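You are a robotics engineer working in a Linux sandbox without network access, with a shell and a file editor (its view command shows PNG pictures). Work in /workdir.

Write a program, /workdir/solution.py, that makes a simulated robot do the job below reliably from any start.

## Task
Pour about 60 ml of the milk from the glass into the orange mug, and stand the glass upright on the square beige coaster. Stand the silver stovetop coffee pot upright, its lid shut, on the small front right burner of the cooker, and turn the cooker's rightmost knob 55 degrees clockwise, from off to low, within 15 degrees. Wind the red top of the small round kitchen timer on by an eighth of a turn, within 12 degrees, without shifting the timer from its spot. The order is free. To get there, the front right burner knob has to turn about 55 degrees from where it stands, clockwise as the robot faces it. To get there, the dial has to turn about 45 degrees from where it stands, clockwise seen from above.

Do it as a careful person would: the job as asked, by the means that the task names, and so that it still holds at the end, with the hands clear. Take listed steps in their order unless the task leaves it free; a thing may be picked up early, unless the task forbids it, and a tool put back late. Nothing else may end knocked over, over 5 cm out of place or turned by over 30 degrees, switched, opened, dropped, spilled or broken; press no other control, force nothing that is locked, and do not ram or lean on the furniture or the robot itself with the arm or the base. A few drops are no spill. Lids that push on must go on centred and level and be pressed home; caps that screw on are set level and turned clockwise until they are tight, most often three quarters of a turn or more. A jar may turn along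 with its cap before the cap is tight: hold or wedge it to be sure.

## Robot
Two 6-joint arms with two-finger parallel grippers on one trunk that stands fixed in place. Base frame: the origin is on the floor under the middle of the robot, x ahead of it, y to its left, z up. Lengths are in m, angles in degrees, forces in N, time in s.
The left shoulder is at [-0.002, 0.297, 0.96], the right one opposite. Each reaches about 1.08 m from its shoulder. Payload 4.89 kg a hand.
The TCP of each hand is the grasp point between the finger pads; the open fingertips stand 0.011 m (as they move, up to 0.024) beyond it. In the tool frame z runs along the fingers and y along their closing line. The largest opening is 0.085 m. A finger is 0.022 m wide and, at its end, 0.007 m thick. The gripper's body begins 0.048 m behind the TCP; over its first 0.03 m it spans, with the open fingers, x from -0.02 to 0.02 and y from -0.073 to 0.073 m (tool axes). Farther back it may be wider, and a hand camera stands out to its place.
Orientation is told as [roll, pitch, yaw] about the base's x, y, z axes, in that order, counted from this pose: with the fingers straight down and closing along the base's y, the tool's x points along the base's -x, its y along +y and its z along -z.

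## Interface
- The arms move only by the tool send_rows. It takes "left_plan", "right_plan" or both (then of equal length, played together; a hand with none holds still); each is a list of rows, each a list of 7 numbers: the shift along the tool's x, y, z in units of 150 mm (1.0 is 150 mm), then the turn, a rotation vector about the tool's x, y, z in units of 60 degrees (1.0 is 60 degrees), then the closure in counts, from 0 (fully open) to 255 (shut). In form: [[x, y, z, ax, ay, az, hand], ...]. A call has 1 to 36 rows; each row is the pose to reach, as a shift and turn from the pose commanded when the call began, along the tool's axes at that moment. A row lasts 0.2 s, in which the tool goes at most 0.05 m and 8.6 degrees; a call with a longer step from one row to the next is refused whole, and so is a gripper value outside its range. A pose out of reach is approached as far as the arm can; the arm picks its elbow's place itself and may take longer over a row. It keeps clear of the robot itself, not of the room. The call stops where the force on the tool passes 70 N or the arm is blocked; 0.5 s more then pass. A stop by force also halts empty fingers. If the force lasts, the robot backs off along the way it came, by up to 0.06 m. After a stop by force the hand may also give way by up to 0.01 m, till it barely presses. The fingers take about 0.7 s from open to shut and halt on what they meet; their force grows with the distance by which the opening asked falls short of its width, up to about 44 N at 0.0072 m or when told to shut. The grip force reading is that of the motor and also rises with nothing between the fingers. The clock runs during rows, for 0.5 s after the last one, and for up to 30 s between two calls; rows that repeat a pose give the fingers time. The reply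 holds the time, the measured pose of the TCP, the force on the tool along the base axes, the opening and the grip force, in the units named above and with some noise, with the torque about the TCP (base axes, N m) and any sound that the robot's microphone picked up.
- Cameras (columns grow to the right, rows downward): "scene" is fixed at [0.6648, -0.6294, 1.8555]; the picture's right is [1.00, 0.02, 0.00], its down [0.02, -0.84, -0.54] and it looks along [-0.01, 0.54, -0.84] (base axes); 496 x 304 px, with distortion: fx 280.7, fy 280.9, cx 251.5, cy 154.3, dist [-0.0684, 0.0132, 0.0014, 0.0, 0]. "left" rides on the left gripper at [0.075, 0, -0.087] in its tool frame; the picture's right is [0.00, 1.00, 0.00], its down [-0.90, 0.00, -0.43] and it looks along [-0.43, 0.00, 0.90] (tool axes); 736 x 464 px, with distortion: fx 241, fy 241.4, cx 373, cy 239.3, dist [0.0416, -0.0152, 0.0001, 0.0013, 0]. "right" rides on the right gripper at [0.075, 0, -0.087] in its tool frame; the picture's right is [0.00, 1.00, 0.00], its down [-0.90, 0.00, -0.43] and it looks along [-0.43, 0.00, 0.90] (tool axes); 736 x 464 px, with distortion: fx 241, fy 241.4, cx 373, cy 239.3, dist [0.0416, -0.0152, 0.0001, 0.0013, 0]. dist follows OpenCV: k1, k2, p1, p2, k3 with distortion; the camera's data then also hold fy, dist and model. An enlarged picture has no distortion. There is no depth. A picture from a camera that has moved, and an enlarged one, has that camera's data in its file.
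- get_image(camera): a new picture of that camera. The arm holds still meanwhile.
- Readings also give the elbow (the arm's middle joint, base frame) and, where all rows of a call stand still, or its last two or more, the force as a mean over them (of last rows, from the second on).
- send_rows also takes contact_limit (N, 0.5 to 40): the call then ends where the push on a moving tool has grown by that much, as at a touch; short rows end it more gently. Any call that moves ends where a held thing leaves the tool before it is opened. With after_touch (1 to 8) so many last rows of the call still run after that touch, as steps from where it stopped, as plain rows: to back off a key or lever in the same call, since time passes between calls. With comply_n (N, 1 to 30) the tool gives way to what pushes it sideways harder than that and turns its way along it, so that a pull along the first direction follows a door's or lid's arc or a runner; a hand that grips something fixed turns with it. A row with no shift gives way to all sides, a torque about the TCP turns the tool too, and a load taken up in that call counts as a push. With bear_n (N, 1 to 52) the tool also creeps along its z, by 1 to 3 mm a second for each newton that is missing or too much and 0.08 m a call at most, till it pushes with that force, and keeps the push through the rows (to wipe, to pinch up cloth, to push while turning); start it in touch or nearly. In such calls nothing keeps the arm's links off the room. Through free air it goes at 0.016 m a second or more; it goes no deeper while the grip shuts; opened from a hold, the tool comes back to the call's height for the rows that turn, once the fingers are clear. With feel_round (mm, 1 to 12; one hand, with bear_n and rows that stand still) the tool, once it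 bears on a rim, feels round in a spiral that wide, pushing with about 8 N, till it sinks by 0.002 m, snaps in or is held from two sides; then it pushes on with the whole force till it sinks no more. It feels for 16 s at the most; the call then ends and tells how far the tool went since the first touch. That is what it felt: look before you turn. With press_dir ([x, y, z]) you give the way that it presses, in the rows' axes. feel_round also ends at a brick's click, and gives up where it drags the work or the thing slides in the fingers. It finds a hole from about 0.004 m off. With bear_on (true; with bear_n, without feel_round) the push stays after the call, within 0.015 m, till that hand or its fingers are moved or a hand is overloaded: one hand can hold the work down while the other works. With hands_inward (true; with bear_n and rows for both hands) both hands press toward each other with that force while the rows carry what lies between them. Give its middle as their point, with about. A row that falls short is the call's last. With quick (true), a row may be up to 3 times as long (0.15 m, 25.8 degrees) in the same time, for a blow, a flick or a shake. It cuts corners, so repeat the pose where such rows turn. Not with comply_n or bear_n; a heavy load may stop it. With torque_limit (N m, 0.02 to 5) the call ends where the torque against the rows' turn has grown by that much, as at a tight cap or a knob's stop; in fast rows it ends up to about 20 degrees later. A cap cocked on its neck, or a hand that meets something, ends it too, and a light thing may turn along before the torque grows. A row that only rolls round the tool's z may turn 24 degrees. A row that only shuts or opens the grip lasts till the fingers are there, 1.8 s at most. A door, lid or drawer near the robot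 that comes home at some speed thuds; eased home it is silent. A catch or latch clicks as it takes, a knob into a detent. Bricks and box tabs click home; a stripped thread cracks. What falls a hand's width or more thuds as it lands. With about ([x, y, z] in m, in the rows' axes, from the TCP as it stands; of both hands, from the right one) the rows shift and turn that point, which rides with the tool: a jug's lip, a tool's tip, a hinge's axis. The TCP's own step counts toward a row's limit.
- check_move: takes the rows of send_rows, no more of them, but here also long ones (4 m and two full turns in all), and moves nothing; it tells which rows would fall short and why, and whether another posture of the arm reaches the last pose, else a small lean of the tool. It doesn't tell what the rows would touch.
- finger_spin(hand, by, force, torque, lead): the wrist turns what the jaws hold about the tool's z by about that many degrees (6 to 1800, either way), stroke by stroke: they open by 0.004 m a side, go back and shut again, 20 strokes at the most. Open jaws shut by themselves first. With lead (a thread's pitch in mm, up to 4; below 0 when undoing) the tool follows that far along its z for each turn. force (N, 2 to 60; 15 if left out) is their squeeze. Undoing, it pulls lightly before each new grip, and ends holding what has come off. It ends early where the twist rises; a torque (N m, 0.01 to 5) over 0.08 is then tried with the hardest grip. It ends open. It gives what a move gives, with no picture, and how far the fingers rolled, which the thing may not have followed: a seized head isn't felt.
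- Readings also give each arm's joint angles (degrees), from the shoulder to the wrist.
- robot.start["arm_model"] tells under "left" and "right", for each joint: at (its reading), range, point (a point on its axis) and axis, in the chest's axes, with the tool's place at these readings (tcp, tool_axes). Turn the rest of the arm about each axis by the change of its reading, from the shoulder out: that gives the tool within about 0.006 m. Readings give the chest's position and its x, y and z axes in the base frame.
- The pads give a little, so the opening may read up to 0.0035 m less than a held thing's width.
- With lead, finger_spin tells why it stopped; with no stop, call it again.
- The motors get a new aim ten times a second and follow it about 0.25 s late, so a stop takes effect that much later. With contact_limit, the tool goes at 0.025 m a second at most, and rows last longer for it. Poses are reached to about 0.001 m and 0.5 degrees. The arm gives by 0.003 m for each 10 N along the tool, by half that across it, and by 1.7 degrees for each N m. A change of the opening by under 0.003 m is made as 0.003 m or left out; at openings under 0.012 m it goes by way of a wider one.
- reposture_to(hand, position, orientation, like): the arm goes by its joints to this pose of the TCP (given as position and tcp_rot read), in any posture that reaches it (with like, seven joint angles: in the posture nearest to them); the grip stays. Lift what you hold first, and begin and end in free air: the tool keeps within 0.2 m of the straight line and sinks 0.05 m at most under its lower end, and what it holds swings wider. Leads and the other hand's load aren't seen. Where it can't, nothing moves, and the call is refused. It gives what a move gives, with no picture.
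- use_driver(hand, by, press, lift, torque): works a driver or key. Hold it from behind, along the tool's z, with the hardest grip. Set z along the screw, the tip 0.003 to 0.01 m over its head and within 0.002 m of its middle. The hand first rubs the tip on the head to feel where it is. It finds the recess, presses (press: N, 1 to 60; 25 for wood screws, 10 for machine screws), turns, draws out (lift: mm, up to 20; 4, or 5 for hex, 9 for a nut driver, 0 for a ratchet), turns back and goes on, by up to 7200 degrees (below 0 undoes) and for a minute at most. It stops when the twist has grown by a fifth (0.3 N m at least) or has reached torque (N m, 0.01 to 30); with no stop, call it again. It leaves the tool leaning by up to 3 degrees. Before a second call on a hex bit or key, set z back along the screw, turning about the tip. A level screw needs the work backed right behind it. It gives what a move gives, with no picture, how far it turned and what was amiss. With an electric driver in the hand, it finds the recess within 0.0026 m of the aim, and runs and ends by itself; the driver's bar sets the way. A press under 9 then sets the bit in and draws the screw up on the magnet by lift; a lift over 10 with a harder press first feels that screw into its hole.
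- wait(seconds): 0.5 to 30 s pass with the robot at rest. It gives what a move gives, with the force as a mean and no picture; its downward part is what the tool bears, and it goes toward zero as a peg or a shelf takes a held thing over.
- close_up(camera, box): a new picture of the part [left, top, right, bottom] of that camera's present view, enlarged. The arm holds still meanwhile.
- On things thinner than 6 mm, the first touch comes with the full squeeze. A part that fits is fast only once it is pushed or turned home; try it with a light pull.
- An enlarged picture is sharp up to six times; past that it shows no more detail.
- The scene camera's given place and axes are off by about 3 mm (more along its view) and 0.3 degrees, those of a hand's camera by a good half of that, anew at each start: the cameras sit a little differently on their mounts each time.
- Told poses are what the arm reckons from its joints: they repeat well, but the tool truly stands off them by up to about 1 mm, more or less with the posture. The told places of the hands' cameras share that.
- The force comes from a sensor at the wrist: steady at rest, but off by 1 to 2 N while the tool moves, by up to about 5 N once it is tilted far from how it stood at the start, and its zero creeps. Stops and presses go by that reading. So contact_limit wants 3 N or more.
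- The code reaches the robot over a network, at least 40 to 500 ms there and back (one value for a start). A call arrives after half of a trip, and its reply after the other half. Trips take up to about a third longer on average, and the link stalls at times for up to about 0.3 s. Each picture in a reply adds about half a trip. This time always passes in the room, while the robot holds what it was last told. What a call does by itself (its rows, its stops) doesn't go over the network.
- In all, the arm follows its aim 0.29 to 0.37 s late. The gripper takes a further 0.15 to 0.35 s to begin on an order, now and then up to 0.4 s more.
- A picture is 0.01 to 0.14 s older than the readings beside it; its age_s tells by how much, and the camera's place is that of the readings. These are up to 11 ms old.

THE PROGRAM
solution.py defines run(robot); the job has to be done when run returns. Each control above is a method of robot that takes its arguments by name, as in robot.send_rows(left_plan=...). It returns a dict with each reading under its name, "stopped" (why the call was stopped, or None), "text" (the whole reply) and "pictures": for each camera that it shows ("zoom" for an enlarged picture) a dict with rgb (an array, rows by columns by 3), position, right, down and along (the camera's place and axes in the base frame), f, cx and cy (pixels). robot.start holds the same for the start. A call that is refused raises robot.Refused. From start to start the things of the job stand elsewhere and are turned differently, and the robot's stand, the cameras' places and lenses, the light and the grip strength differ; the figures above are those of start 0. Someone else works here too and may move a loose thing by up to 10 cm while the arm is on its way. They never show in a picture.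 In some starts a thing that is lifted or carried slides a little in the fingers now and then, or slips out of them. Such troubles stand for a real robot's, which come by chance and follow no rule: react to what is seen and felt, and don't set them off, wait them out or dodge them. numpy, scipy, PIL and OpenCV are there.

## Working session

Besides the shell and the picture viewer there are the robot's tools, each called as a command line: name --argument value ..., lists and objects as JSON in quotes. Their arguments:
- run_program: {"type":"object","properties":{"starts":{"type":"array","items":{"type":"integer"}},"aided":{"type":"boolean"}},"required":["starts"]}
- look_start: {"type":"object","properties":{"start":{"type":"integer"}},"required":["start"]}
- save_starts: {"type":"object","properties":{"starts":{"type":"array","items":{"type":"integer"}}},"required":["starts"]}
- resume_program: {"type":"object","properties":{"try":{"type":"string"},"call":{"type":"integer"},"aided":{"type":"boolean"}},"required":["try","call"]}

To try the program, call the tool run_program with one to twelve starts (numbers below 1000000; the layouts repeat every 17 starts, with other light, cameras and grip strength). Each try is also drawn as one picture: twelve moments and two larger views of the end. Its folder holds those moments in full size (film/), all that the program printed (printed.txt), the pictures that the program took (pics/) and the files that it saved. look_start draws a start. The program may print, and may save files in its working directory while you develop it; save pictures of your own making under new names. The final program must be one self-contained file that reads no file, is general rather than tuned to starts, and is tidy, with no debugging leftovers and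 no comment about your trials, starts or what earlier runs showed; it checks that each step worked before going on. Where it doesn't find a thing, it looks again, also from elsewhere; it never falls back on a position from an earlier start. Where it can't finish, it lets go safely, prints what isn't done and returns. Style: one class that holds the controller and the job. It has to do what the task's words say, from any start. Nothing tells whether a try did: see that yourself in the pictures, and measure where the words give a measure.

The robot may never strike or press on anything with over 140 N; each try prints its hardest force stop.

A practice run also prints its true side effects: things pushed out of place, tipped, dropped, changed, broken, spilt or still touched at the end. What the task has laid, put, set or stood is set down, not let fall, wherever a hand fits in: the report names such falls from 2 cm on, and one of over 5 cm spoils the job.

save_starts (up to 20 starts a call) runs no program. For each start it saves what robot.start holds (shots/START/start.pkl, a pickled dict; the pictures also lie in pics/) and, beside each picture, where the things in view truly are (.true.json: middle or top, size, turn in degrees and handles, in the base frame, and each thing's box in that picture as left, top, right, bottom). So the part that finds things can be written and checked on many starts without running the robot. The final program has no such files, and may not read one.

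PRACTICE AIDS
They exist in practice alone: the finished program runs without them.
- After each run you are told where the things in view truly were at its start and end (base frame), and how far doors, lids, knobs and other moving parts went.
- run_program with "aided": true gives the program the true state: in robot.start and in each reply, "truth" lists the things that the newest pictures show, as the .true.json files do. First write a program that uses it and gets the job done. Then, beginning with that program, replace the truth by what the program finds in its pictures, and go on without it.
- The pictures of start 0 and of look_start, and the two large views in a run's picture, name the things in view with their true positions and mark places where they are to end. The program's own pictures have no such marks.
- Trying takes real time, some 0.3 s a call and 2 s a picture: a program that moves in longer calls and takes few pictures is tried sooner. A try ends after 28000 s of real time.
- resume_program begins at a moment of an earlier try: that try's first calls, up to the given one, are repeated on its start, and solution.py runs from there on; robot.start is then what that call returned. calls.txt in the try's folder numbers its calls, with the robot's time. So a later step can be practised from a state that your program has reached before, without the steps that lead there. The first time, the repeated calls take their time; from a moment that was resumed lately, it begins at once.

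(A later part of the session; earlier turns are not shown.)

```bash
cd /workdir; cat > dev/p_head.py <<'EOF'
"""Pour milk, put the coffee pot on the burner, turn the knob to low and wind the timer."""
import cv2
import numpy as np
from scipy.spatial.transform import Rotation

UP = np.array([0.0, 0.0, 1.0])
HANDS = ("left", "right")
FINGERS_DOWN = np.diag([-1.0, 1.0, -1.0])
FINGERS_AHEAD = np.array([[0.0, 0.0, 1.0], [0.0, -1.0, 0.0], [1.0, 0.0, 0.0]])
OPEN = 0.085

# The job.
POUR_ML = 60.0
KNOB_TURN = 55.0
TIMER_TURN = 45.0

# The arm's links.
UPPER_ARM, FOREARM, WRIST_OFFSET, WRIST_LINK, TOOL_LENGTH = 0.425, 0.392, 0.134, 0.1, 0.242

# The furniture, as boxes whose x and y count from the middle of the front right burner.
COUNTER, BURNER_TOP = 0.91, 0.928
FURNITURE = np.array([
    [[-0.14, -2.0, 0.0], [1.0, 2.0, COUNTER]],
    [[-0.24, -0.19, 0.0], [0.45, 0.57, 0.92]],
    [[-0.09, -0.1, 0.0], [0.33, 0.48, BURNER_TOP]],
    [[0.365, -0.195, 0.0], [0.6, 0.575, 1.155]],
    [[0.345, -0.05, 1.025], [0.6, 0.53, 1.075]],
    [[0.44, -2.0, 0.0], [1.0, 2.0, 1.3]],
    [[0.3, -2.0, 1.32], [1.0, 2.0, 2.5]],
    [[-1.0, -2.0, 0.0], [1.0, -0.93, 0.97]],
    [[-1.0, -2.0, 0.0], [1.0, -1.2, 2.5]]])
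KNOB_FROM_BURNER = np.array([0.347, -0.12, 0.122])

# The loose things, as upright cylinders (x, y, radius, foot, top); a handle lies along x.
SOLIDS = {
    "glass": [(0, 0, 0.034, 0, 0.1)],
    "mug": [(0, 0, 0.04, 0, 0.095), (0.052, 0, 0.009, 0.012, 0.087), (0.07, 0, 0.009, 0.015, 0.084)],
    "pot": [(0, 0, 0.05, 0, 0.025), (0, 0, 0.045, 0.025, 0.125), (0, 0, 0.051, 0.125, 0.158),
            (0, -0.027, 0.011, 0.158, 0.178), (0.062, 0, 0.009, 0.13, 0.152), (0.079, 0, 0.009, 0.085, 0.15)],
    "timer": [(0, 0, 0.031, 0, 0.063)],
    "coaster": [(0, 0, 0.06, 0, 0.007)],
    "shaker": [(0, 0, 0.022, 0, 0.07)]}
GLASS_TOP, GLASS_FLOOR, MUG_TOP, COASTER_TOP = 0.1, 0.007, 0.095, 0.007
POT_WAIST, DIAL_GRIP, GLASS_GRIP = 0.068, 0.058, 0.046


def spin(axis, degrees):
    """Rotation matrix, or a stack of them, about an axis."""
    angle = np.radians(np.asarray(degrees, float))[..., None]
    return Rotation.from_rotvec(angle * np.asarray(axis, float)).as_matrix()


def heading(degrees):
    angle = np.radians(np.asarray(degrees, float))
    return np.stack([np.cos(angle), np.sin(angle), np.zeros_like(angle)], -1)


def frame(position, axes=np.eye(3)):
    """Homogeneous pose, or a stack of them."""
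    position, axes = np.asarray(position, float), np.asarray(axes, float)
    pose = np.zeros(np.broadcast_shapes(position.shape[:-1], axes.shape[:-2]) + (4, 4))
    pose[..., :3, :3], pose[..., :3, 3], pose[..., 3, 3] = axes, position, 1.0
    return pose


def shifted(pose, by):
    return frame(pose[..., :3, 3] + by, pose[..., :3, :3])


def backed(pose, by):
    """The pose drawn back along the fingers."""
    return shifted(pose, -by * pose[..., :3, 2])


def apply(pose, points):
    return points @ np.swapaxes(pose[..., :3, :3], -1, -2) + pose[..., None, :3, 3]


def side_axes(azimuth, pitch):
    """Tool axes with the camera on top and the fingers pointing along the azimuth, pitched down."""
    return spin(UP, azimuth) @ spin([0, 1, 0], pitch) @ FINGERS_AHEAD


def line(start, goal, step=0.04, turn=7.5, eased=False):
    """Poses along the straight way from start (left out) to goal."""
    shift = goal[:3, 3] - start[:3, 3]
    twist = Rotation.from_matrix(start[:3, :3].T @ goal[:3, :3]).as_rotvec()
    rows = max(np.linalg.norm(shift) / step, np.degrees(np.linalg.norm(twist)) / turn)
    count = int(np.ceil(rows * np.pi / 2 + 1 if eased else max(rows, 1)))
    share = np.arange(1, count + 1)[:, None] / count
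    if eased:
        share = (1 - np.cos(np.pi * share)) / 2
    return frame(start[:3, 3] + share * shift, start[:3, :3] @ Rotation.from_rotvec(share * twist).as_matrix())


def through(poses, **pace):
    return np.concatenate([line(a, b, **pace) for a, b in zip(poses, poses[1:])])


def inner_radius(height):
    return 0.0266 + 0.05 * height


def outer_radius(height):
    return 0.0288 + 0.047 * height


def milk_at_level(level):
    """Millilitres in the upright glass when the milk stands this high over its foot."""
    low, high = inner_radius(GLASS_FLOOR), inner_radius(level)
    return 1e6 * np.pi * (level - GLASS_FLOOR) * (low * low + low * high + high * high) / 3


def tilt_that_keeps(millilitres):
    """The tilt at which the glass holds just this much."""
    tilts = np.arange(88.0, 4.0, -0.5)
    slab = (GLASS_TOP - GLASS_FLOOR) / 100
    height = GLASS_FLOOR + slab * (np.arange(100) + 0.5)
    radius = inner_radius(height)
    chord = inner_radius(GLASS_TOP) - (GLASS_TOP - height) / np.tan(np.radians(tilts))[:, None]
    angle = np.arccos(np.clip(chord / radius, -1, 1))
    kept = 1e6 * slab * (radius ** 2 * (angle - np.sin(2 * angle) / 2)).sum(1)
    return float(np.interp(millilitres, kept, tilts))


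def hand_balls(gap):
    """The hand as balls (x, y, z, radius) in the tool frame."""
    half, reach = gap / 2, 0.013 * (1 - (gap / OPEN) ** 2)
    balls = [(0.075, 0, -0.097, 0.025), (0.05, 0, -0.122, 0.018), (0, 0, -0.095, 0.038), (0, 0, -0.125, 0.04)]
    for side in (-1, 1):
        balls += [(x, side * (half + 0.004), z + reach, 0.005) for x in (-0.007, 0.007) for z in (0.007, -0.003, -0.013)]
        balls += [(0, side * (half + 0.009), reach - 0.024, 0.013), (0, side * (half + 0.02), reach - 0.039, 0.015),
                  (0, side * (half / 2 + 0.042), -0.06, 0.015), (0, side * 0.058, -0.083, 0.016)]
        balls += [(x, side * (half / 2 + 0.012), -0.056, 0.011) for x in (-0.01, 0.01)]
    return np.array(balls)


def load_balls(name):
    """A carried thing as small balls on its surface, in its own frame."""
    balls = []
    for x, y, radius, foot, top in SOLIDS[name]:
        for z in np.linspace(foot, top, int((top - foot) / (0.0125 if name == "glass" else 0.03)) + 2):
            if radius < 0.015:
                balls.append([[x, y, z, radius]])
            else:
                ring = heading(np.arange(0, 360, 22.5)) * (outer_radius(z) if name == "glass" else radius)
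                balls.append(np.c_[ring + [x, y, z], np.zeros(len(ring))])
    return np.concatenate(balls)


EOF
cat > dev/p_ctl.py <<'EOF'
class KitchenJob:
    """Controller for the two arms, and the job that they do."""

    def __init__(self, robot):
        self.robot = robot
        self.state = robot.start
        self.aim = {hand: self.pose(hand) for hand in HANDS}
        self.gap = {hand: OPEN for hand in HANDS}
        self.held = {}
        self.things = {}
        self.burner = None
        self.camera_error = {hand: np.zeros(3) for hand in HANDS}
        self.poured = 0.0

    # ---------------------------------------------------------------- moving

    def pose(self, hand):
        turn = Rotation.from_euler("xyz", self.state[hand + "_tcp_rot"], degrees=True)
        return frame(self.state[hand + "_position"], turn.as_matrix() @ FINGERS_DOWN)

    def sideways(self, hand):
        """Whether the wrist is in its posture for side grasps, and not in that for grasps from above."""
        return self.state[hand + "_joint angles"][5] < 0

    def rows(self, hand, poses):
        steps = np.linalg.inv(self.aim[hand]) @ poses
        turns = np.degrees(Rotation.from_matrix(steps[:, :3, :3]).as_rotvec())
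        closure = np.full(len(steps), round(255 * (1 - self.gap[hand] / OPEN)))
        return np.c_[steps[:, :3, 3] / 0.15, turns / 60, closure].tolist()

    def follow(self, hand, poses, **options):
        """Plays the poses, a row each. Returns why the arm was stopped, or None."""
        for part in np.array_split(poses, (len(poses) + 35) // 36):
            self.state = self.robot.send_rows(**{hand + "_plan": self.rows(hand, part)}, **options)
            self.aim[hand] = part[-1]
            astray = np.linalg.norm(self.pose(hand)[:3, 3] - part[-1][:3, 3])
            if self.state["stopped"] or options.get("bear_n") or astray > 0.006:
                self.aim[hand] = self.pose(hand)
            if self.state["stopped"]:
                return self.state["stopped"]
        return None

    def move(self, hand, *poses, limit=None, **pace):
        options = {"contact_limit": limit} if limit else {}
        return self.follow(hand, through([self.aim[hand], *poses], **pace), **options)

    def set_gap(self, hand, gap):
        self.gap[hand] = gap
        self.follow(hand, self.aim[hand][None])
        return self.state[hand + "_finger_gap"]

    def weigh(self, hand):
        """The downward force on the resting tool."""
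        self.state = self.robot.wait(seconds=0.8)
        return -self.state[hand + "_mean force"][2]

    def rest_pose(self, hand, sideways):
        side = 1 if hand == "left" else -1
        if sideways:
            return frame([0.56, 0.42 * side, 1.2], side_axes(-12 * side, 25))
        return frame([0.45, 0.22 * side - 0.05, 1.3], spin([0, 1, 0], -28) @ FINGERS_DOWN)

    def rest(self, hand, sideways=None):
        """Takes the hand to free air, and there into the wanted posture."""
        now = self.sideways(hand)
        self.travel(hand, self.rest_pose(hand, now))
        if sideways is not None and sideways != now:
            self.reposture(hand, sideways)

    def reposture(self, hand, sideways):
        goal = self.rest_pose(hand, sideways)
        joints = self.arm(hand, goal[None], sideways)[0][0]
        angles = Rotation.from_matrix(goal[:3, :3] @ FINGERS_DOWN).as_euler("xyz", degrees=True)
        self.state = self.robot.reposture_to(hand=hand, position=goal[:3, 3].tolist(), orientation=angles.tolist(),
                                             like=np.insert(joints, 2, 0.0).tolist())
        self.aim[hand] = self.pose(hand)
        if self.state["stopped"] or self.sideways(hand) != sideways:
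            raise RuntimeError(f"the {hand} arm did not change its posture")

    def travel(self, hand, goal, **near):
        """Goes to a pose by a way that is clear of everything known."""
        room, stations = self.route(hand, self.aim[hand], goal, **near)
        if room < 0:
            raise RuntimeError(f"the {hand} arm has no clear way")
        pace = dict(step=0.03, turn=7.0, eased=True) if hand in self.held else {}
        stop = self.move(hand, *stations, **pace)
        if stop:
            raise RuntimeError(f"the {hand} arm was stopped: {stop}")

    # -------------------------------------------------------------- planning

    def arm(self, hand, poses, sideways):
        """For each tool pose: the joint angles, the degrees left to a limit, and the arm as balls."""
        model = self.robot.start["arm_model"][hand]
        side = 1 if hand == "left" else -1
        base = np.array(model["point"][0]) + self.robot.start["chest position"]
        tool_x, tool_z = poses[:, :3, 0], poses[:, :3, 2]
        wrist = poses[:, :3, 3] - TOOL_LENGTH * tool_z - base
        span = np.hypot(wrist[:, 0], wrist[:, 1])
        pan = np.degrees(np.arctan2(wrist[:, 1], wrist[:, 0]) + side * np.arcsin(np.minimum(WRIST_OFFSET / span, 1)))
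        out, inward = heading(pan), heading(pan - 90 * side)
        bend = np.arccos(np.clip((tool_z * inward).sum(1), -1, 1)) * (-1 if sideways else 1)
        dip = np.arctan2(-(tool_z * out).sum(1) * np.sign(bend), -tool_z[:, 2] * np.sign(bend))
        link = np.cos(dip)[:, None] * out - np.sin(dip)[:, None] * UP
        joint = wrist - WRIST_LINK * link
        ahead, above = (joint * out).sum(1), joint[:, 2]
        cosine = (ahead ** 2 + above ** 2 - UPPER_ARM ** 2 - FOREARM ** 2) / (2 * UPPER_ARM * FOREARM)
        flex = np.arccos(np.clip(cosine, -1, 1))
        lean = np.arctan2(ahead, above) - np.arctan2(FOREARM * np.sin(flex), UPPER_ARM + FOREARM * np.cos(flex))
        roll = np.arctan2(side * (np.cross(tool_z, link) * tool_x).sum(1), -(link * tool_x).sum(1))
        angles = np.c_[-side * pan, np.degrees(np.c_[lean, flex, lean + flex - dip, bend, roll])]
        angles[:, 3] = (angles[:, 3] + 76) % 360 - 76
        low, high = np.delete(model["range"], 2, 0).T
        slack = np.c_[angles - low - 2, high - angles - 2, angles[:, 2] - 8, 74 - abs(abs(angles[:, 4]) - 90),
                      1000 * (span - WRIST_OFFSET - 0.025)].min(1)
        elbow = UPPER_ARM * (np.sin(lean)[:, None] * out + np.cos(lean)[:, None] * UP)
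        fore = joint - 0.127 * inward
        links = [(0.138 * inward, elbow + 0.138 * inward, 0.058, 8), (-0.15 * UP + 0 * out, 0 * out, 0.07, 2),
                 (elbow + 0.007 * inward, fore, 0.045, 9), (fore - 0.02 * inward, joint, 0.043, 4),
                 (joint, wrist + 0.015 * link, 0.043, 4), (wrist - 0.02 * tool_z, wrist + 0.09 * tool_z, 0.042, 4)]
        centres = np.concatenate([np.linspace(a, b, count, axis=1) for a, b, _, count in links], 1) + base
        return angles, slack, centres, np.concatenate([[radius] * count for _, _, radius, count in links])

    def body(self, hand, poses, sideways, gap):
        """Arm and hand as balls, and the room that is left to the arm's own limits and links."""
        _, slack, arm, arm_radii = self.arm(hand, poses, sideways)
        fingers = hand_balls(gap)
        centres = np.concatenate([arm, apply(poses, fingers[:, :3])], 1)
        radii = np.r_[arm_radii, fingers[:, 3]]
        room = 0.001 * slack
        for first, second in ((slice(0, 10), slice(23, 35)), (slice(10, 22), slice(31, 33))):
            apart = np.linalg.norm(centres[:, first, None] - centres[:, None, second], axis=-1)
            room = np.minimum(room, (apart - radii[first, None] - radii[second]).min((1, 2)))
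        return centres, radii, room

    def solids(self, names):
        """The named things as rows of (x, y, radius, foot, top) in the base frame."""
        rows = [np.zeros((0, 5))]
        for name in names:
            parts, pose = np.array(SOLIDS[name], float), self.things[name]
            rows.append(np.c_[apply(pose, parts[:, :3] * [1, 1, 0])[:, :2], parts[:, 2], parts[:, 3:] + pose[2, 3]])
        return np.concatenate(rows)

    @staticmethod
    def from_solids(centres, radii, solids):
        least = np.full(len(centres), 1.0)
        for x, y, radius, foot, top in solids:
            beside = np.hypot(centres[..., 0] - x, centres[..., 1] - y) - radius
            over = np.maximum(centres[..., 2] - top, foot - centres[..., 2])
            apart = np.hypot(np.maximum(beside, 0), np.maximum(over, 0)) + np.minimum(np.maximum(beside, over), 0)
            least = np.minimum(least, (apart - radii).min(1))
        return least

    def from_furniture(self, centres, radii, boxes):
        least = np.full(len(centres), 1.0)
        for low, high in boxes + self.burner * [1, 1, 0]:
            outside = np.maximum(low - centres, centres - high)
            apart = np.linalg.norm(np.maximum(outside, 0), axis=-1) + np.minimum(outside.max(-1), 0)
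            least = np.minimum(least, (apart - radii).min(1))
        return least

    def clearance(self, hand, poses, load=None, gap=None, ignore=(), touch=(), standing=False, at_panel=False):
        """The room left round the arm at each pose, in metres.

        load is a held thing's name and pose in the tool frame. Things in ignore do not count; of those in
        touch only the handle counts. standing lets the load meet its support, at_panel the fingers the cooker's panel.
        """
        load = load or self.held.get(hand)
        gap = self.gap[hand] if gap is None else gap
        centres, radii, room = self.body(hand, poses, self.sideways(hand), 0.07 if load else gap)
        carried = [name for name, _ in self.held.values()] + ([load[0]] if load else [])
        others = [name for name in self.things if name not in (*ignore, *touch, *carried)]
        handles = [self.solids([name])[[part[0] > 0 for part in SOLIDS[name]]] for name in touch]
        solids = np.concatenate([self.solids(others), *handles])
        boxes = np.delete(FURNITURE, [3, 4], 0) if at_panel else FURNITURE
        room = np.minimum(room, self.from_solids(centres, radii, solids))
        room = np.minimum(room, self.from_furniture(centres, radii, boxes))
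        other = HANDS[hand == "left"]
        there, sizes, _ = self.body(other, self.aim[other][None], self.sideways(other), OPEN)
        apart = np.linalg.norm(centres[:, 6:35:2, None] - there[0, 6:35:2], axis=-1)
        room = np.minimum(room, (apart - radii[6:35:2, None] - sizes[6:35:2]).min((1, 2)) - 0.03)
        if load:
            balls = load_balls(load[0])
            centres = apply(poses @ load[1], balls[:, :3])
            solids = self.solids([name for name in others if not (standing and name == "coaster")])
            room = np.minimum(room, self.from_solids(centres, balls[:, 3], solids))
            room = np.minimum(room, self.from_furniture(centres, balls[:, 3], FURNITURE[3 if standing else 0:]))
        return room

    def route(self, hand, start, goal, **near):
        """The lowest way between two poses that leaves good room: its least room, and its stations."""
        enough = min(0.025, self.clearance(hand, np.array([start, goal]), **near).min() - 0.002)
        ways = [[goal]]
        for height in (0.02, 0.05, 0.08, 0.11, 0.14, 0.18, 0.22, 0.26, 0.3):
            if COUNTER + 0.06 + height > min(start[2, 3], goal[2, 3]):
                first, last = (shifted(pose, UP * max(COUNTER + 0.06 + height - pose[2, 3], 0)) for pose in (start, goal))
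                ways.append([first, last, goal])
        for way in ways[:0:-2]:
            middle = line(way[0], way[1], step=0.01)
            middle = middle[len(middle) // 2]
            ways += [[way[0], shifted(middle, [by, 0, 0]), *way[1:]] for by in (0.1, -0.1)]
        best = (-1.0, None)
        for way in ways:
            room = self.clearance(hand, through([start, *way], step=0.02), **near).min()
            if room > best[0]:
                best = (room, way)
            if room >= enough:
                break
        return best

    @staticmethod
    def merit(room):
        """Rises steeply with the first centimetres of room, and hardly after."""
        return 1 - np.exp(-np.clip(room, -0.05, 1) / 0.012)

    def choose(self, hand, entries, rooms, costs, start=None, **near):
        """The index of the best candidate whose entry pose can be got to, and its worth; None if there is none."""
        worth = self.merit(rooms) - costs
        for index in np.argsort(-worth)[:12]:
            if rooms[index] > 0.003 and (start is None or self.route(hand, start, entries[index], **near)[0] > 0.002):
                return index, worth[index]
        return None, -np.inf

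    def bearing(self, hand, point):
        """The azimuth in which the arm reaches most easily for a point."""
        base = self.robot.start["arm_model"][hand]["point"][0]
        return np.degrees(np.arctan2(point[1] - base[1], point[0] - base[0]))

    def grasp_pose(self, name, azimuth, pitch):
        axes = side_axes(azimuth, pitch)
        height = POT_WAIST if name == "pot" else GLASS_GRIP
        return frame(self.things[name][:3, 3] + UP * height + (0.004 if name == "pot" else 0.0) * axes[..., 2], axes)

    def plan_grasp(self, hand, name, pitch, start=None):
        """The best azimuth for a side grasp, and its worth."""
        easy = self.bearing(hand, self.things[name][:3, 3])
        azimuths = easy + np.arange(-85, 86, 5.0)
        grasps = self.grasp_pose(name, azimuths, pitch)
        rooms = np.min([self.clearance(hand, backed(grasps, by), gap=OPEN, touch=[name])
                        for by in (0, 0.025, 0.05, 0.08, 0.12)], 0)
        index, worth = self.choose(hand, backed(grasps, 0.12), rooms, 0.0015 * abs(azimuths - easy), start, gap=OPEN)
        return (None if index is None else azimuths[index]), worth

    def plan_set_down(self, hand, load, spot, start=None):
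        """The best tool pose for standing the load on a spot, and its worth."""
        turns = np.arange(0, 360, 5.0)
        poses = frame(spot, spin(UP, turns)) @ np.linalg.inv(load[1])
        azimuths = np.degrees(np.arctan2(poses[:, 1, 2], poses[:, 0, 2]))
        off = abs((azimuths - self.bearing(hand, spot) + 180) % 360 - 180)
        poses, off = poses[off < 95], off[off < 95]
        rooms = [self.clearance(hand, shifted(poses, UP * by), load=load, standing=True) for by in (0, 0.03)]
        held, self.held = self.held, {}
        rooms += [self.clearance(hand, backed(poses, by), gap=OPEN, ignore=[load[0]]) for by in (0, 0.04, 0.085)]
        self.held = held
        index, worth = self.choose(hand, shifted(poses, UP * 0.025), np.min(rooms, 0), 0.0015 * off, start, load=load)
        return (None if index is None else poses[index]), worth

    def pour_poses(self, grip, azimuth, towards, tilts, onset):
        """Tool poses that tip the glass toward an azimuth, its lip low over the mug from well before the onset."""
        way = heading(towards)
        upright = spin(UP, azimuth - np.degrees(np.arctan2(grip[2, 1], grip[2, 0]) * 0))
        held = np.linalg.inv(grip)
        upright = spin(UP, azimuth - np.degrees(np.arctan2(held[1, 2], held[0, 2])))
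        axes = spin(np.cross(UP, way), tilts) @ upright
        lip = upright.T @ way * outer_radius(GLASS_TOP) + UP * GLASS_TOP
        short = 0.014 + 0.06 * np.clip(1 - tilts / (onset - 12), 0, 1)
        spots = self.things["mug"][:3, 3] + UP * (MUG_TOP + 0.02) - short[:, None] * way
        poses = frame(spots - axes @ lip, axes) @ held
        glass, fingers = load_balls("glass"), hand_balls(0.063)
        centres = apply(poses, np.r_[apply(grip, glass[:, :3]), fingers[:, :3]])
        keep = np.r_[glass[:, 3], fingers[:, 3]] + 0.01
        lift = np.zeros(len(tilts))
        for x, y, radius, _, top in self.solids(["mug"]):
            beside = np.maximum(np.hypot(centres[..., 0] - x, centres[..., 1] - y) - radius, 0)
            need = top + np.sqrt(np.maximum(keep ** 2 - beside ** 2, 0)) - centres[..., 2]
            lift = np.maximum(lift, np.where(beside < keep, need, 0).max(1))
        lift = np.maximum.accumulate(lift[::-1])[::-1]
        return shifted(poses, lift[:, None] * UP), lift

    def plan_pour(self, hand, grip, milk, amount, start=None):
        """The best tool azimuth and direction for pouring, and their worth."""
        onset, end = tilt_that_keeps(milk), tilt_that_keeps(milk - amount) + 4
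        tilts = np.r_[0, np.linspace(onset / 3, end, 6)]
        easy = self.bearing(hand, self.things["mug"][:3, 3])
        options = [(easy + by, easy + by + side) for by in np.arange(-50, 51, 10.0) for side in (90, 65, 40, -40, -65, -90)]
        plans = [self.pour_poses(grip, *option, tilts, onset) for option in options]
        poses = np.array([plan[0] for plan in plans])
        rooms = self.clearance(hand, poses.reshape(-1, 4, 4), load=("glass", grip), ignore=["mug"])
        rooms = rooms.reshape(len(options), -1).min(1)
        glass = self.things["glass"][:3, 3] if start is None else start[:3, 3]
        costs = np.array([0.001 * abs(azimuth - easy) + 4 * np.interp(onset, tilts, plan[1])
                          + 0.002 * (90 - abs(towards - azimuth)) + 0.5 * np.linalg.norm((plan[0][0, :3, 3] - glass)[:2])
                          for (azimuth, towards), plan in zip(options, plans)])
        index, worth = self.choose(hand, poses[:, 0], rooms, costs, start, load=("glass", grip))
        return (None if index is None else options[index]), worth

    def plan_knob(self, hand, knob, start=None):
        """The best tool pose for holding the knob's bar, or None."""
        options = np.array([(azimuth, pitch) for azimuth in (0,) for pitch in (0, 8, 16, 24, 32)], float)
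        axes = side_axes(*options.T)
        grasps = frame(knob + [0.0115, 0, 0] - (0.024 + 0.011 * np.tan(np.radians(options[:, 1:]))) * axes[..., 2], axes)
        rooms = np.min([self.clearance(hand, backed(self.turned(grasps, knob, [1, 0, 0], turn), by), gap=0.035, at_panel=True)
                        for turn, by in ((0, 0.06), (0, 0), (20, 0), (40, 0), (60, 0), (60, 0.05))], 0)
        index, _ = self.choose(hand, backed(grasps, 0.06), rooms, 0.008 * options[:, 1], start, gap=0.035)
        return None if index is None else grasps[index]

    @staticmethod
    def turned(pose, pivot, axis, degrees):
        turn = spin(axis, degrees)
        return frame(pivot - turn @ pivot, turn) @ pose

EOF
cat > dev/plan_test.py <<'EOF'
import pickle, json, time, sys, types
exec(open('dev/p_head.py').read()+open('dev/p_ctl.py').read())
def truth_things(T):
    out={}
    for n,k,off in (('glass','milk glass',0),('mug','mug',0.0195),('pot','stovetop coffee pot',0.019),('timer','kitchen timer',0),('coaster','coaster',0),('shaker','salt shaker',0)):
        if k in T:
            p=np.array(T[k]['centre'])-off*heading(T[k]['yaw']); p[2]=T[k]['foot_top_z'][0]
            out[n]=frame(p,spin(UP,T[k]['yaw']))
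    return out
def mk(s):
    d=pickle.load(open(f'shots/{s}/start.pkl','rb')); T={}
    for c in ['scene','left','right']:
        for t in json.load(open(f'shots/{s}/pics/000_{c}.true.json'))['things']: T.setdefault(t['name'],t)
    j=KitchenJob(types.SimpleNamespace(start=d)); j.state=dict(d)
    j.things=truth_things(T); j.burner=np.array(T['front right burner']['top'])
    for h in HANDS:
        j.aim[h]=j.rest_pose(h,True); j.state[h+'_joint angles']=[0,0,0,0,0,-90,0]
    return j
if __name__=='__main__':
  np.set_printoptions(precision=3,suppress=True)
  for s in range(17):
    j=mk(s); t0=time.time(); print('---',s)
    for pitch in (4,8):
        az,w=j.plan_grasp('left','pot',pitch,j.aim['left'])
        if az is None: print('pot none',pitch); continue
        g=j.grasp_pose('pot',az,pitch); load=('pot',np.linalg.inv(g)@j.things['pot'])
        p,w2=j.plan_set_down('left',load,j.burner,shifted(g,UP*0.03))
        print('pot',pitch,round(az),round(w,2),None if p is None else round(np.degrees(np.arctan2(p[1,2],p[0,2]))),round(w2,2))
    j.things['pot']=p@load[1]
    k=j.plan_knob('left',j.burner+KNOB_FROM_BURNER,j.aim['left']); print('knob',None if k is None else k[:3,2])
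    for pitch in (10,17,24):
        az,w=j.plan_grasp('right','glass',pitch,j.aim['right'])
        if az is None: print('glass none',pitch); continue
        g=j.grasp_pose('glass',az,pitch); grip=np.linalg.inv(g)@j.things['glass']
        o,w1=j.plan_pour('right',grip,150,60,shifted(g,UP*0.025))
        st=None; lift=None
        if o is not None:
            P,lift=j.pour_poses(grip,*o,np.array([0,20,35,47,55,62.]),47); st=P[0]
        p,w2=j.plan_set_down('right',('glass',grip),j.things['coaster'][:3,3]+UP*COASTER_TOP,st)
        print('glass',pitch,round(az),round(w,2),o and np.round(o),round(w1,2),lift,None if p is None else round(np.degrees(np.arctan2(p[1,2],p[0,2]))),round(w2,2))
    print(round(time.time()-t0,1))
EOF
sed -i '/np.arctan2(grip\[2, 1\], grip\[2, 0\])/d' dev/p_ctl.py; python3 dev/plan_test.py
```

```text
--- 0
pot 4 -1 0.84 15 0.9
pot 8 4 0.86 15 0.92
knob [ 0.99   0.    -0.139]
glass 10 25 0.83 [ 11. 101.] 0.66 [0.055 0.055 0.055 0.049 0.043 0.036] 17 0.78
glass 17 25 0.91 [ 11. 101.] 0.51 [0.052 0.052 0.052 0.048 0.043 0.037] 22 0.82
glass 24 15 0.92 None -inf None 22 0.84
0.7
--- 1
pot 4 -46 0.73 22 0.87
pot 8 -46 0.75 22 0.89
knob [ 0.914  0.    -0.407]
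glass 10 -9 0.81 [31. 96.] 0.75 [0.047 0.047 0.047 0.03  0.021 0.003] -39 0.78
glass 17 -9 0.88 [ 21. 111.] 0.72 [0.052 0.052 0.052 0.048 0.043 0.037] -34 0.83
glass 24 6 0.9 [ 21. 111.] 0.71 [0.049 0.049 0.049 0.046 0.042 0.037] -34 0.87
0.7
--- 2
pot 4 -8 0.88 20 0.87
pot 8 -13 0.92 15 0.89
knob [ 0.99   0.    -0.139]
glass 10 9 0.86 [18. 83.] 0.72 [0.054 0.054 0.049 0.03  0.021 0.013] -25 0.8
glass 17 9 0.92 [ 18. 108.] 0.73 [0.052 0.052 0.052 0.048 0.043 0.037] -25 0.85
glass 24 4 0.93 [ 18. 108.] 0.74 [0.049 0.049 0.049 0.046 0.042 0.037] -20 0.87
0.8
--- 3
pot 4 -50 0.47 24 0.84
pot 8 -55 0.51 24 0.85
knob [ 0.914  0.    -0.407]
glass 10 -6 0.53 [ 10. -55.] 0.76 [0.047 0.047 0.047 0.03  0.021 0.003] -29 0.66
glass 17 -6 0.75 [ 10. -55.] 0.75 [0.047 0.047 0.047 0.031 0.02  0.003] -29 0.76
glass 24 -6 0.87 [ 10. -55.] 0.72 [0.046 0.046 0.046 0.031 0.018 0.003] -29 0.82
0.7
--- 4
pot 4 1 0.91 19 0.9
pot 8 -29 0.94 19 0.91
knob [ 0.99   0.    -0.139]
glass 10 30 0.85 [ 21. 111.] 0.64 [0.055 0.055 0.055 0.049 0.043 0.036] -3 0.93
glass 17 30 0.91 [ 21. 111.] 0.65 [0.052 0.052 0.052 0.048 0.043 0.037] -3 0.92
glass 24 25 0.91 [ 21. 111.] 0.67 [0.049 0.049 0.049 0.046 0.042 0.037] -3 0.92
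0.7
--- 5
pot 4 -37 0.57 12 0.89
pot 8 -52 0.8 12 0.9
knob [ 0.961  0.    -0.276]
glass 10 -6 0.87 [25. 90.] 0.61 [0.047 0.047 0.047 0.03  0.021 0.013] 5 0.93
glass 17 -6 0.92 [ 15. 105.] 0.59 [0.052 0.052 0.052 0.048 0.043 0.037] 5 0.92
glass 24 -6 0.93 [ 15. 105.] 0.59 [0.049 0.049 0.049 0.046 0.042 0.037] 5 0.92
0.7
--- 6
pot 4 -6 0.89 14 0.9
pot 8 -36 0.94 14 0.92
knob [ 0.99   0.    -0.139]
glass 10 1 0.86 [ 13. 103.] 0.63 [0.055 0.055 0.055 0.049 0.043 0.036] -19 0.9
glass 17 1 0.93 [ 13. 103.] 0.6 [0.052 0.052 0.052 0.048 0.043 0.037] -4 0.92
glass 24 1 0.93 [ 13. 103.] 0.47 [0.049 0.049 0.049 0.046 0.042 0.037] -4 0.92
0.7
--- 7
pot 4 0 0.91 19 0.9
pot 8 -30 0.94 19 0.91
knob [ 0.99   0.    -0.139]
glass 10 29 0.84 [28. 93.] 0.74 [0.047 0.047 0.047 0.03  0.021 0.003] -1 0.86
glass 17 24 0.92 [ 18. 108.] 0.73 [0.052 0.052 0.052 0.048 0.043 0.037] 19 0.9
glass 24 19 0.93 [ 18. 108.] 0.71 [0.049 0.049 0.049 0.046 0.042 0.037] 14 0.92
0.7
--- 8
pot 4 3 0.18 25 0.87
pot 8 8 0.32 20 0.88
knob [ 0.99   0.    -0.139]
glass 10 16 0.87 [24. 89.] 0.72 [0.047 0.047 0.047 0.03  0.021 0.003] -34 0.85
glass 17 16 0.93 [ 14. 104.] 0.71 [0.052 0.052 0.052 0.048 0.043 0.037] -34 0.87
glass 24 16 0.93 [ 14. 104.] 0.69 [0.049 0.049 0.049 0.046 0.042 0.037] -24 0.88
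0.7
--- 9
pot none 4
pot none 8
knob [1. 0. 0.]
glass none 10
glass none 17
glass none 24
0.1
--- 10
pot 4 -43 0.65 22 0.83
pot 8 -43 0.74 22 0.86
knob [ 0.914  0.    -0.407]
glass 10 14 0.87 [33. 98.] 0.73 [0.047 0.047 0.047 0.03  0.021 0.003] -35 0.85
glass 17 14 0.93 [33. 98.] 0.72 [0.047 0.047 0.047 0.031 0.02  0.003] -35 0.88
glass 24 14 0.93 [ 33. 123.] 0.71 [0.049 0.049 0.049 0.046 0.042 0.037] -20 0.89
0.7
--- 11
pot 4 -21 0.72 16 0.9
pot 8 -26 0.94 16 0.92
knob [ 0.99   0.    -0.139]
glass 10 -5 0.87 [ 5. 95.] 0.63 [0.055 0.055 0.055 0.049 0.043 0.036] 11 0.91
glass 17 -5 0.93 [ 5. 95.] 0.62 [0.052 0.052 0.052 0.048 0.043 0.037] 11 0.92
glass 24 -5 0.93 [ 5. 95.] 0.58 [0.049 0.049 0.049 0.046 0.042 0.037] 11 0.92
0.7
--- 12
pot 4 -17 0.8 21 0.87
pot 8 -17 0.79 21 0.89
knob [ 0.99   0.    -0.139]
glass 10 -32 0.83 [18. 83.] 0.64 [0.047 0.047 0.047 0.03  0.021 0.003] 16 0.93
glass 17 -32 0.89 [ 8. 98.] 0.61 [0.052 0.052 0.052 0.048 0.043 0.037] 16 0.92
glass 24 -22 0.89 [ 8. 98.] 0.61 [0.049 0.049 0.049 0.046 0.042 0.037] 16 0.92
0.8
--- 13
pot 4 -29 0.75 16 0.9
pot 8 -29 0.94 16 0.92
knob [ 0.99   0.    -0.139]
glass 10 7 0.77 [ 10. 100.] 0.67 [0.079 0.071 0.058 0.049 0.043 0.036] 5 0.93
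glass 17 7 0.91 [ 10. 100.] 0.57 [0.079 0.071 0.058 0.048 0.043 0.037] 5 0.92
glass 24 7 0.93 None -inf None 5 0.92
0.7
--- 14
pot 4 -4 0.87 16 0.88
pot 8 -34 0.94 16 0.89
knob [ 0.99   0.    -0.139]
glass 10 16 0.87 [26. 91.] 0.78 [0.047 0.047 0.047 0.03  0.021 0.003] -26 0.74
glass 17 16 0.93 [ 16. 106.] 0.75 [0.052 0.052 0.052 0.048 0.043 0.037] -26 0.82
glass 24 16 0.93 [ 16. 106.] 0.75 [0.049 0.049 0.049 0.046 0.042 0.037] -26 0.87
0.7
--- 15
pot 4 -9 0.48 21 0.87
pot 8 -4 0.42 21 0.89
knob [ 0.99   0.    -0.139]
glass 10 13 0.86 [32. 97.] 0.71 [0.077 0.069 0.057 0.031 0.021 0.012] -9 0.89
glass 17 13 0.93 [ 32. 122.] 0.71 [0.079 0.07  0.057 0.048 0.043 0.037] 11 0.92
glass 24 13 0.93 [ 32. 122.] 0.71 [0.079 0.07  0.057 0.046 0.042 0.037] 11 0.92
0.7
--- 16
pot none 4
pot none 8
knob [1. 0. 0.]
glass none 10
glass 17 -21 0.21 [ 22. -68.] 0.67 [0.052 0.052 0.052 0.048 0.043 0.037] 24 0.62
glass 24 -26 0.27 [ 22. -68.] 0.67 [0.049 0.049 0.049 0.046 0.042 0.037] 29 0.66
0.9
```

```bash
cd /workdir; cat > dev/x_truth.py <<'EOF'

import pickle
def truth_things(T):
    out={}
    for n,k,off in (('glass','milk glass',0),('mug','mug',0.0195),('pot','stovetop coffee pot',0.019),('timer','kitchen timer',0),('coaster','coaster',0),('shaker','salt shaker',0)):
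        if k in T:
            p=np.array(T[k]['centre'])-off*heading(T[k]['yaw']); p[2]=T[k]['foot_top_z'][0]
            out[n]=frame(p,spin(UP,T[k]['yaw']))
    return out
def project(pic, P):
    P = np.asarray(P, float) - pic['position']
    z = P @ pic['along']; x = P @ pic['right'] / z; y = P @ pic['down'] / z
    d = pic.get('dist')
    if d is not None:
        r2 = x*x+y*y; k = 1 + d[0]*r2 + d[1]*r2*r2 + d[4]*r2**3
        x, y = x*k + 2*d[2]*x*y + d[3]*(r2+2*x*x), y*k + d[2]*(r2+2*y*y) + 2*d[3]*x*y
    return np.stack([pic['f']*x+pic['cx'], pic.get('fy', pic['f'])*y+pic['cy']], -1)
class Dev(KitchenJob):
    def snap(self, cam, tag, P=None, size=0.07):
        r = self.robot.get_image(camera=cam); pic = r['pictures'][cam]
        if P is not None:
            c = project(pic, P); half = size*pic['f']/((P-pic['position'])@pic['along'])
            W, H = pic['rgb'].shape[1], pic['rgb'].shape[0]
            self.robot.close_up(camera=cam, box=[int(max(0, c[0]-half)), int(max(0, c[1]-half)), int(min(W, c[0]+half)), int(min(H, c[1]+half))])
        print('snap', cam, tag, self.state['t'])
        return {t['name']: t for t in r['truth']}
    def rep(self, hand, tag, *names):
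        s = self.state
        print(tag, 't', s['t'], s['stopped'], s[hand+'_position'], 'err', np.round((self.pose(hand)-self.aim[hand])[:3,3]*1000,1), 'F', s[hand+'_wrist_force'], s.get(hand+'_mean force'), 'M', s[hand+'_wrist_torque'], 'gap', s[hand+'_finger_gap'], s[hand+'_grip_force'], [l for l in s['text'].split('\n') if not l.startswith(('left', 'right', 'chest', 't:'))])
        for t in s.get('truth', []):
            if t['name'] in names: print('    ', {k: v for k, v in t.items() if k in ('name','centre','yaw','tilt','now','foot_top_z') or k not in ('size','handles','axis','pivot','moves','shut_open')})
EOF
cat > dev/x_exp1.py <<'EOF'
def run(robot):
    j = Dev(robot); T = {t['name']: t for t in robot.start['truth']}
    j.things = truth_things(T); j.burner = np.array(T['front right burner']['top'])
    for h in HANDS: j.move(h, j.rest_pose(h, False))
    for h in HANDS: j.things.update(truth_things(j.snap(h, 'survey')))
    j.reposture('right', True); j.reposture('left', True)
    h = 'left'
    j.snap('left', 'rest', j.aim['right'][:3, 3]+[-0.08, 0, 0.06], 0.13)
    az, w = j.plan_grasp(h, 'pot', 8, j.aim[h]); g = j.grasp_pose('pot', az, 8)
    j.travel(h, backed(g, 0.12)); j.rep(h, 'pre')
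    j.snap(h, 'pre')
    j.move(h, backed(g, 0.065)); j.snap(h, 'near')
    j.move(h, g, limit=4); j.rep(h, 'at', 'stovetop coffee pot'); j.snap(h, 'at')
    w0 = j.weigh(h)
    j.set_gap(h, 0.0); j.rep(h, 'shut', 'stovetop coffee pot'); j.snap(h, 'shut')
    load = ('pot', np.linalg.inv(g) @ j.things['pot']); j.held[h] = load
    j.move(h, shifted(g, UP*0.03), step=0.02); print('weight', j.weigh(h)-w0); j.rep(h, 'lifted', 'stovetop coffee pot'); j.snap(h, 'lifted')
    j.snap('right', 'side', j.things['pot'][:3, 3]+UP*0.11, 0.12)
    p, w = j.plan_set_down(h, load, j.burner, j.aim[h])
    j.travel(h, shifted(p, UP*0.025)); j.rep(h, 'over', 'stovetop coffee pot'); j.snap(h, 'over')
    j.move(h, shifted(p, -UP*0.008), limit=5, step=0.004); j.rep(h, 'down', 'stovetop coffee pot'); print('weight', j.weigh(h)-w0)
    j.set_gap(h, OPEN); del j.held[h]; j.things['pot'] = p @ load[1]; j.rep(h, 'open', 'stovetop coffee pot')
    j.move(h, backed(j.aim[h], 0.085), step=0.02); j.rep(h, 'back', 'stovetop coffee pot'); j.snap(h, 'placed')
    # knob
    knob = j.burner + KNOB_FROM_BURNER
    j.gap[h] = 0.035
    k = j.plan_knob(h, knob, j.aim[h])
    j.travel(h, backed(k, 0.06)); j.snap(h, 'knob', knob, 0.04)
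    j.move(h, k, limit=4); j.rep(h, 'knob at'); j.snap(h, 'knob at')
    j.set_gap(h, 0.0); j.rep(h, 'knob shut', 'front right burner knob')
    for a in (20, 40, 55):
        j.follow(h, j.turned(k, knob, [1, 0, 0], np.linspace(a-15, a, 4))); j.rep(h, 'turn %d' % a, 'front right burner knob')
    j.set_gap(h, 0.035); j.move(h, backed(j.aim[h], 0.06)); j.rep(h, 'knob off', 'front right burner knob'); j.snap(h, 'knob done', knob, 0.04)
    j.gap[h] = OPEN
    j.rest(h)
    # glass
    h = 'right'
    az, w = j.plan_grasp(h, 'glass', 14, j.aim[h]); g = j.grasp_pose('glass', az, 14)
    c = j.things['glass'][:3, 3]+UP*0.05
    j.travel(h, backed(g, 0.12)); j.snap(h, 'pre', c)
    j.move(h, backed(g, 0.06)); j.snap(h, 'near')
    j.move(h, g, limit=4); j.rep(h, 'at', 'milk glass'); w0 = j.weigh(h)
    j.set_gap(h, 0.0); j.rep(h, 'shut', 'milk glass'); j.snap(h, 'shut')
    grip = np.linalg.inv(g) @ j.things['glass']; j.held[h] = ('glass', grip)
    j.move(h, shifted(g, UP*0.025), step=0.02, eased=True); print('weight', j.weigh(h)-w0); j.rep(h, 'lifted', 'milk glass'); j.snap(h, 'lifted')
    o, w = j.plan_pour(h, grip, 150, 60, j.aim[h]); print(o)
    milk = 150
    for n in range(3):
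        onset, end = tilt_that_keeps(milk), tilt_that_keeps(milk-20)
        tilts = np.r_[np.arange(0, onset-6, 4.0), np.arange(onset-6, end, 1.0), end]
        P, lift = j.pour_poses(grip, *o, tilts, onset)
        j.travel(h, P[0]); 
        if n == 0:
            print('weight', j.weigh(h)); j.snap(h, 'before pour', (P[0]@grip)[:3, 3]+UP*0.08, 0.05)
        j.follow(h, P[1:]); j.rep(h, 'tilted %.1f %.1f' % (onset, end), 'milk glass', 'mug')
        j.snap(h, 'pouring')
        j.snap('left', 'pouring', j.things['mug'][:3, 3]+UP*0.12, 0.12)
        for i in range(3): j.weigh(h); j.rep(h, 'hold')
        back = np.r_[np.arange(end, 0, -4.0), 0]
        j.follow(h, j.pour_poses(grip, *o, back, onset)[0]); j.weigh(h)
        print('weight', j.weigh(h)); j.rep(h, 'upright', 'milk glass'); j.snap(h, 'after pour', (P[0]@grip)[:3, 3]+UP*0.08, 0.05)
        milk -= 20
    spot = j.things['coaster'][:3, 3]+UP*COASTER_TOP
    p, w = j.plan_set_down(h, j.held[h], spot, j.aim[h])
    j.travel(h, shifted(p, UP*0.025)); j.rep(h, 'over', 'milk glass'); j.snap(h, 'over')
    j.move(h, shifted(p, -UP*0.008), limit=4, step=0.004); j.rep(h, 'down', 'milk glass'); j.weigh(h); j.rep(h, 'down')
    j.set_gap(h, OPEN); del j.held[h]; j.things['glass'] = p @ grip
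    j.move(h, backed(j.aim[h], 0.12), step=0.02); j.rep(h, 'back', 'milk glass'); j.snap(h, 'placed', spot+UP*0.05)
    j.rest(h, False)
    # timer
    tc = j.things['timer'][:3, 3]
    g = frame(tc+UP*DIAL_GRIP, spin(UP, 80) @ FINGERS_DOWN)
    j.travel(h, backed(g, 0.1)); j.snap(h, 'timer', tc+UP*0.04, 0.045)
    j.move(h, g, step=0.02); j.set_gap(h, 0.0); j.rep(h, 'shut', 'dial', 'kitchen timer')
    j.follow(h, np.array([j.aim[h]]*5), bear_n=15); j.rep(h, 'press', 'dial', 'kitchen timer')
    g2 = j.aim[h]
    j.follow(h, j.turned(g2, tc, UP, -np.r_[0, 0, np.linspace(0, 46, 12), 46]), bear_n=15); j.rep(h, 'turned', 'dial', 'kitchen timer')
    j.set_gap(h, OPEN); j.rep(h, 'open', 'dial', 'kitchen timer')
    j.move(h, backed(g, 0.1)); j.snap(h, 'timer', tc+UP*0.04, 0.045); j.rep(h, 'done', 'dial', 'kitchen timer')
    j.rest(h)
EOF
cat dev/p_head.py dev/p_ctl.py dev/x_truth.py dev/x_exp1.py > solution.py; python3 -c "import solution"
```

```text
(no output)
```

run_program --starts '[0]' --aided true

```text
start 0: the program crashed; ended at 13 s after 8 calls; force stops 0; side effects: none; picture: runs/004_start0/film.png
truly, at the start (base frame, m): milk glass middle [0.96, -0.265, 0.96], turned 173.0 degrees; mug middle [0.956, -0.074, 0.958], turned -154.0 degrees; coaster middle [0.732, -0.392, 0.913], turned 144.0 degrees; stovetop coffee pot middle [0.757, 0.025, 0.985], turned 54.0 degrees; front right burner top [0.645, 0.28, 0.928], turned -90.0 degrees; front right burner knob middle [1.005, 0.16, 1.05], turned to 0.0 degrees (shut 0.0, open 165.0); dial middle [0.691, -0.279, 0.958], turned to 0.0 degrees (shut 0.0, open 355.0); kitchen timer middle [0.691, -0.279, 0.927], turned -5.0 degrees
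truly, at the end (base frame, m): milk glass middle [0.96, -0.265, 0.96], turned 173.0 degrees; mug middle [0.956, -0.074, 0.958], turned -154.0 degrees; coaster middle [0.732, -0.392, 0.913], turned 144.0 degrees; stovetop coffee pot middle [0.757, 0.025, 0.985], turned 54.0 degrees; front right burner top [0.645, 0.28, 0.928], turned -90.0 degrees; front right burner knob middle [1.005, 0.16, 1.05], turned to 0.0 degrees (shut 0.0, open 165.0); dial middle [0.691, -0.279, 0.958], turned to 0.0 degrees (shut 0.0, open 355.0); kitchen timer middle [0.691, -0.279, 0.927], turned -5.0 degrees; scrap dish middle [0.58, -0.75, 0.931], turned -180.0 degrees
truly, parts that move: front right burner knob turns from 0 (shut) to 165 (open) degrees: 0 at the start, 0 to 0 on the way, 0 at the end; dial turns from 0 (shut) to 355 (open) degrees: 0 at the start, 0 to 0 on the way, 0 at the end; stovetop coffee pot lid turns from 0 (shut) to 105 (open) degrees: -0 at the start, -0 to -0 on the way, -0 at the end
snap left survey 3.5
snap right survey 3.5
Traceback (most recent call last):
  File "solution.py", line 499, in run
    j.snap('left', 'rest', j.aim['right'][:3, 3]+[-0.08, 0, 0.06], 0.13)
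    ~~~~~~^^^^^^^^^^^^^^^^^^^^^^^^^^^^^^^^^^^^^^^^^^^^^^^^^^^^^^^^^^^^^^
  File "solution.py", line 484, in snap
    self.robot.close_up(camera=cam, box=[int(max(0, c[0]-half)), int(max(0, c[1]-half)), int(min(W, c[0]+half)), int(min(H, c[1]+half))])
    ~~~~~~~~~~~~~~~~~~~^^^^^^^^^^^^^^^^^^^^^^^^^^^^^^^^^^^^^^^^^^^^^^^^^^^^^^^^^^^^^^^^^^^^^^^^^^^^^^^^^^^^^^^^^^^^^^^^^^^^^^^^^^^^^^^^^^
Refused: 4195 is not a number from 0 to 464
```

```bash
cd /workdir; python3 - <<'EOF'
s=open('dev/x_truth.py').read()
s=s.replace("            self.robot.close_up(camera=cam,","            if 0<c[0]<W and 0<c[1]<H and half>0: self.robot.close_up(camera=cam,")
open('dev/x_truth.py','w').write(s)
s=open('dev/x_exp1.py').read()
s=s.replace("    j.snap('left', 'rest', j.aim['right'][:3, 3]+[-0.08, 0, 0.06], 0.13)\n","    j.snap('left', 'rest'); j.snap('right', 'rest')\n")
s=s.replace("    j.snap('right', 'side', j.things['pot'][:3, 3]+UP*0.11, 0.12)\n","    j.move('right', frame([0.68, -0.2, 1.03], side_axes(65, 5))); j.snap('right', 'side', j.things['pot'][:3, 3]+UP*0.11-[0.05,0,0], 0.13); j.move('right', j.rest_pose('right', True))\n")
s=s.replace("    j.rest(h)\n    # glass","    j.rest(h); j.travel(h, frame([0.72, 0.2, 1.2], side_axes(-35, 20)))\n    # glass")
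open('dev/x_exp1.py','w').write(s)
EOF
cat dev/p_head.py dev/p_ctl.py dev/x_truth.py dev/x_exp1.py > solution.py; python3 -c "
exec(open('dev/plan_test.py').read().split('if __name__')[0])
j=mk(0); j.aim['left']=shifted(j.grasp_pose('pot',4,8),UP*0.03)
print(j.clearance('right',line(j.aim['right'],frame([0.68, -0.2, 1.03], side_axes(65, 5)))))
print(j.clearance('right',line(j.aim['right'],frame([0.68, -0.2, 1.06], side_axes(65, 5)))))
print(j.clearance('left',frame([0.72, 0.2, 1.2], side_axes(-35, 20))[None]))
"
```

```text
[ 0.02623889  0.02155108  0.01700473  0.0125634   0.00819706  0.00388197
 -0.00039999 -0.00466181]
[ 0.02623889  0.02155108  0.01700473  0.0125634   0.00819706  0.00388197
 -0.00039999 -0.00466181]
[0.03644123]
```

```bash
cd /workdir; sed -i "s/frame(\[0.68, -0.2, 1.03\], side_axes(65, 5))/frame([0.68, -0.25, 1.06], side_axes(45, 5))/" dev/x_exp1.py; cat dev/p_head.py dev/p_ctl.py dev/x_truth.py dev/x_exp1.py > solution.py; python3 -c "
exec(open('dev/plan_test.py').read().split('if __name__')[0])
j=mk(0); j.aim['left']=shifted(j.grasp_pose('pot',4,8),UP*0.03)
print(j.clearance('right',line(j.aim['right'],frame([0.68, -0.25, 1.06], side_axes(45, 5)))))
"
```

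```text
[0.02823474 0.02542006 0.0226543  0.01993069 0.0172475  0.01460858
 0.01202421]
```

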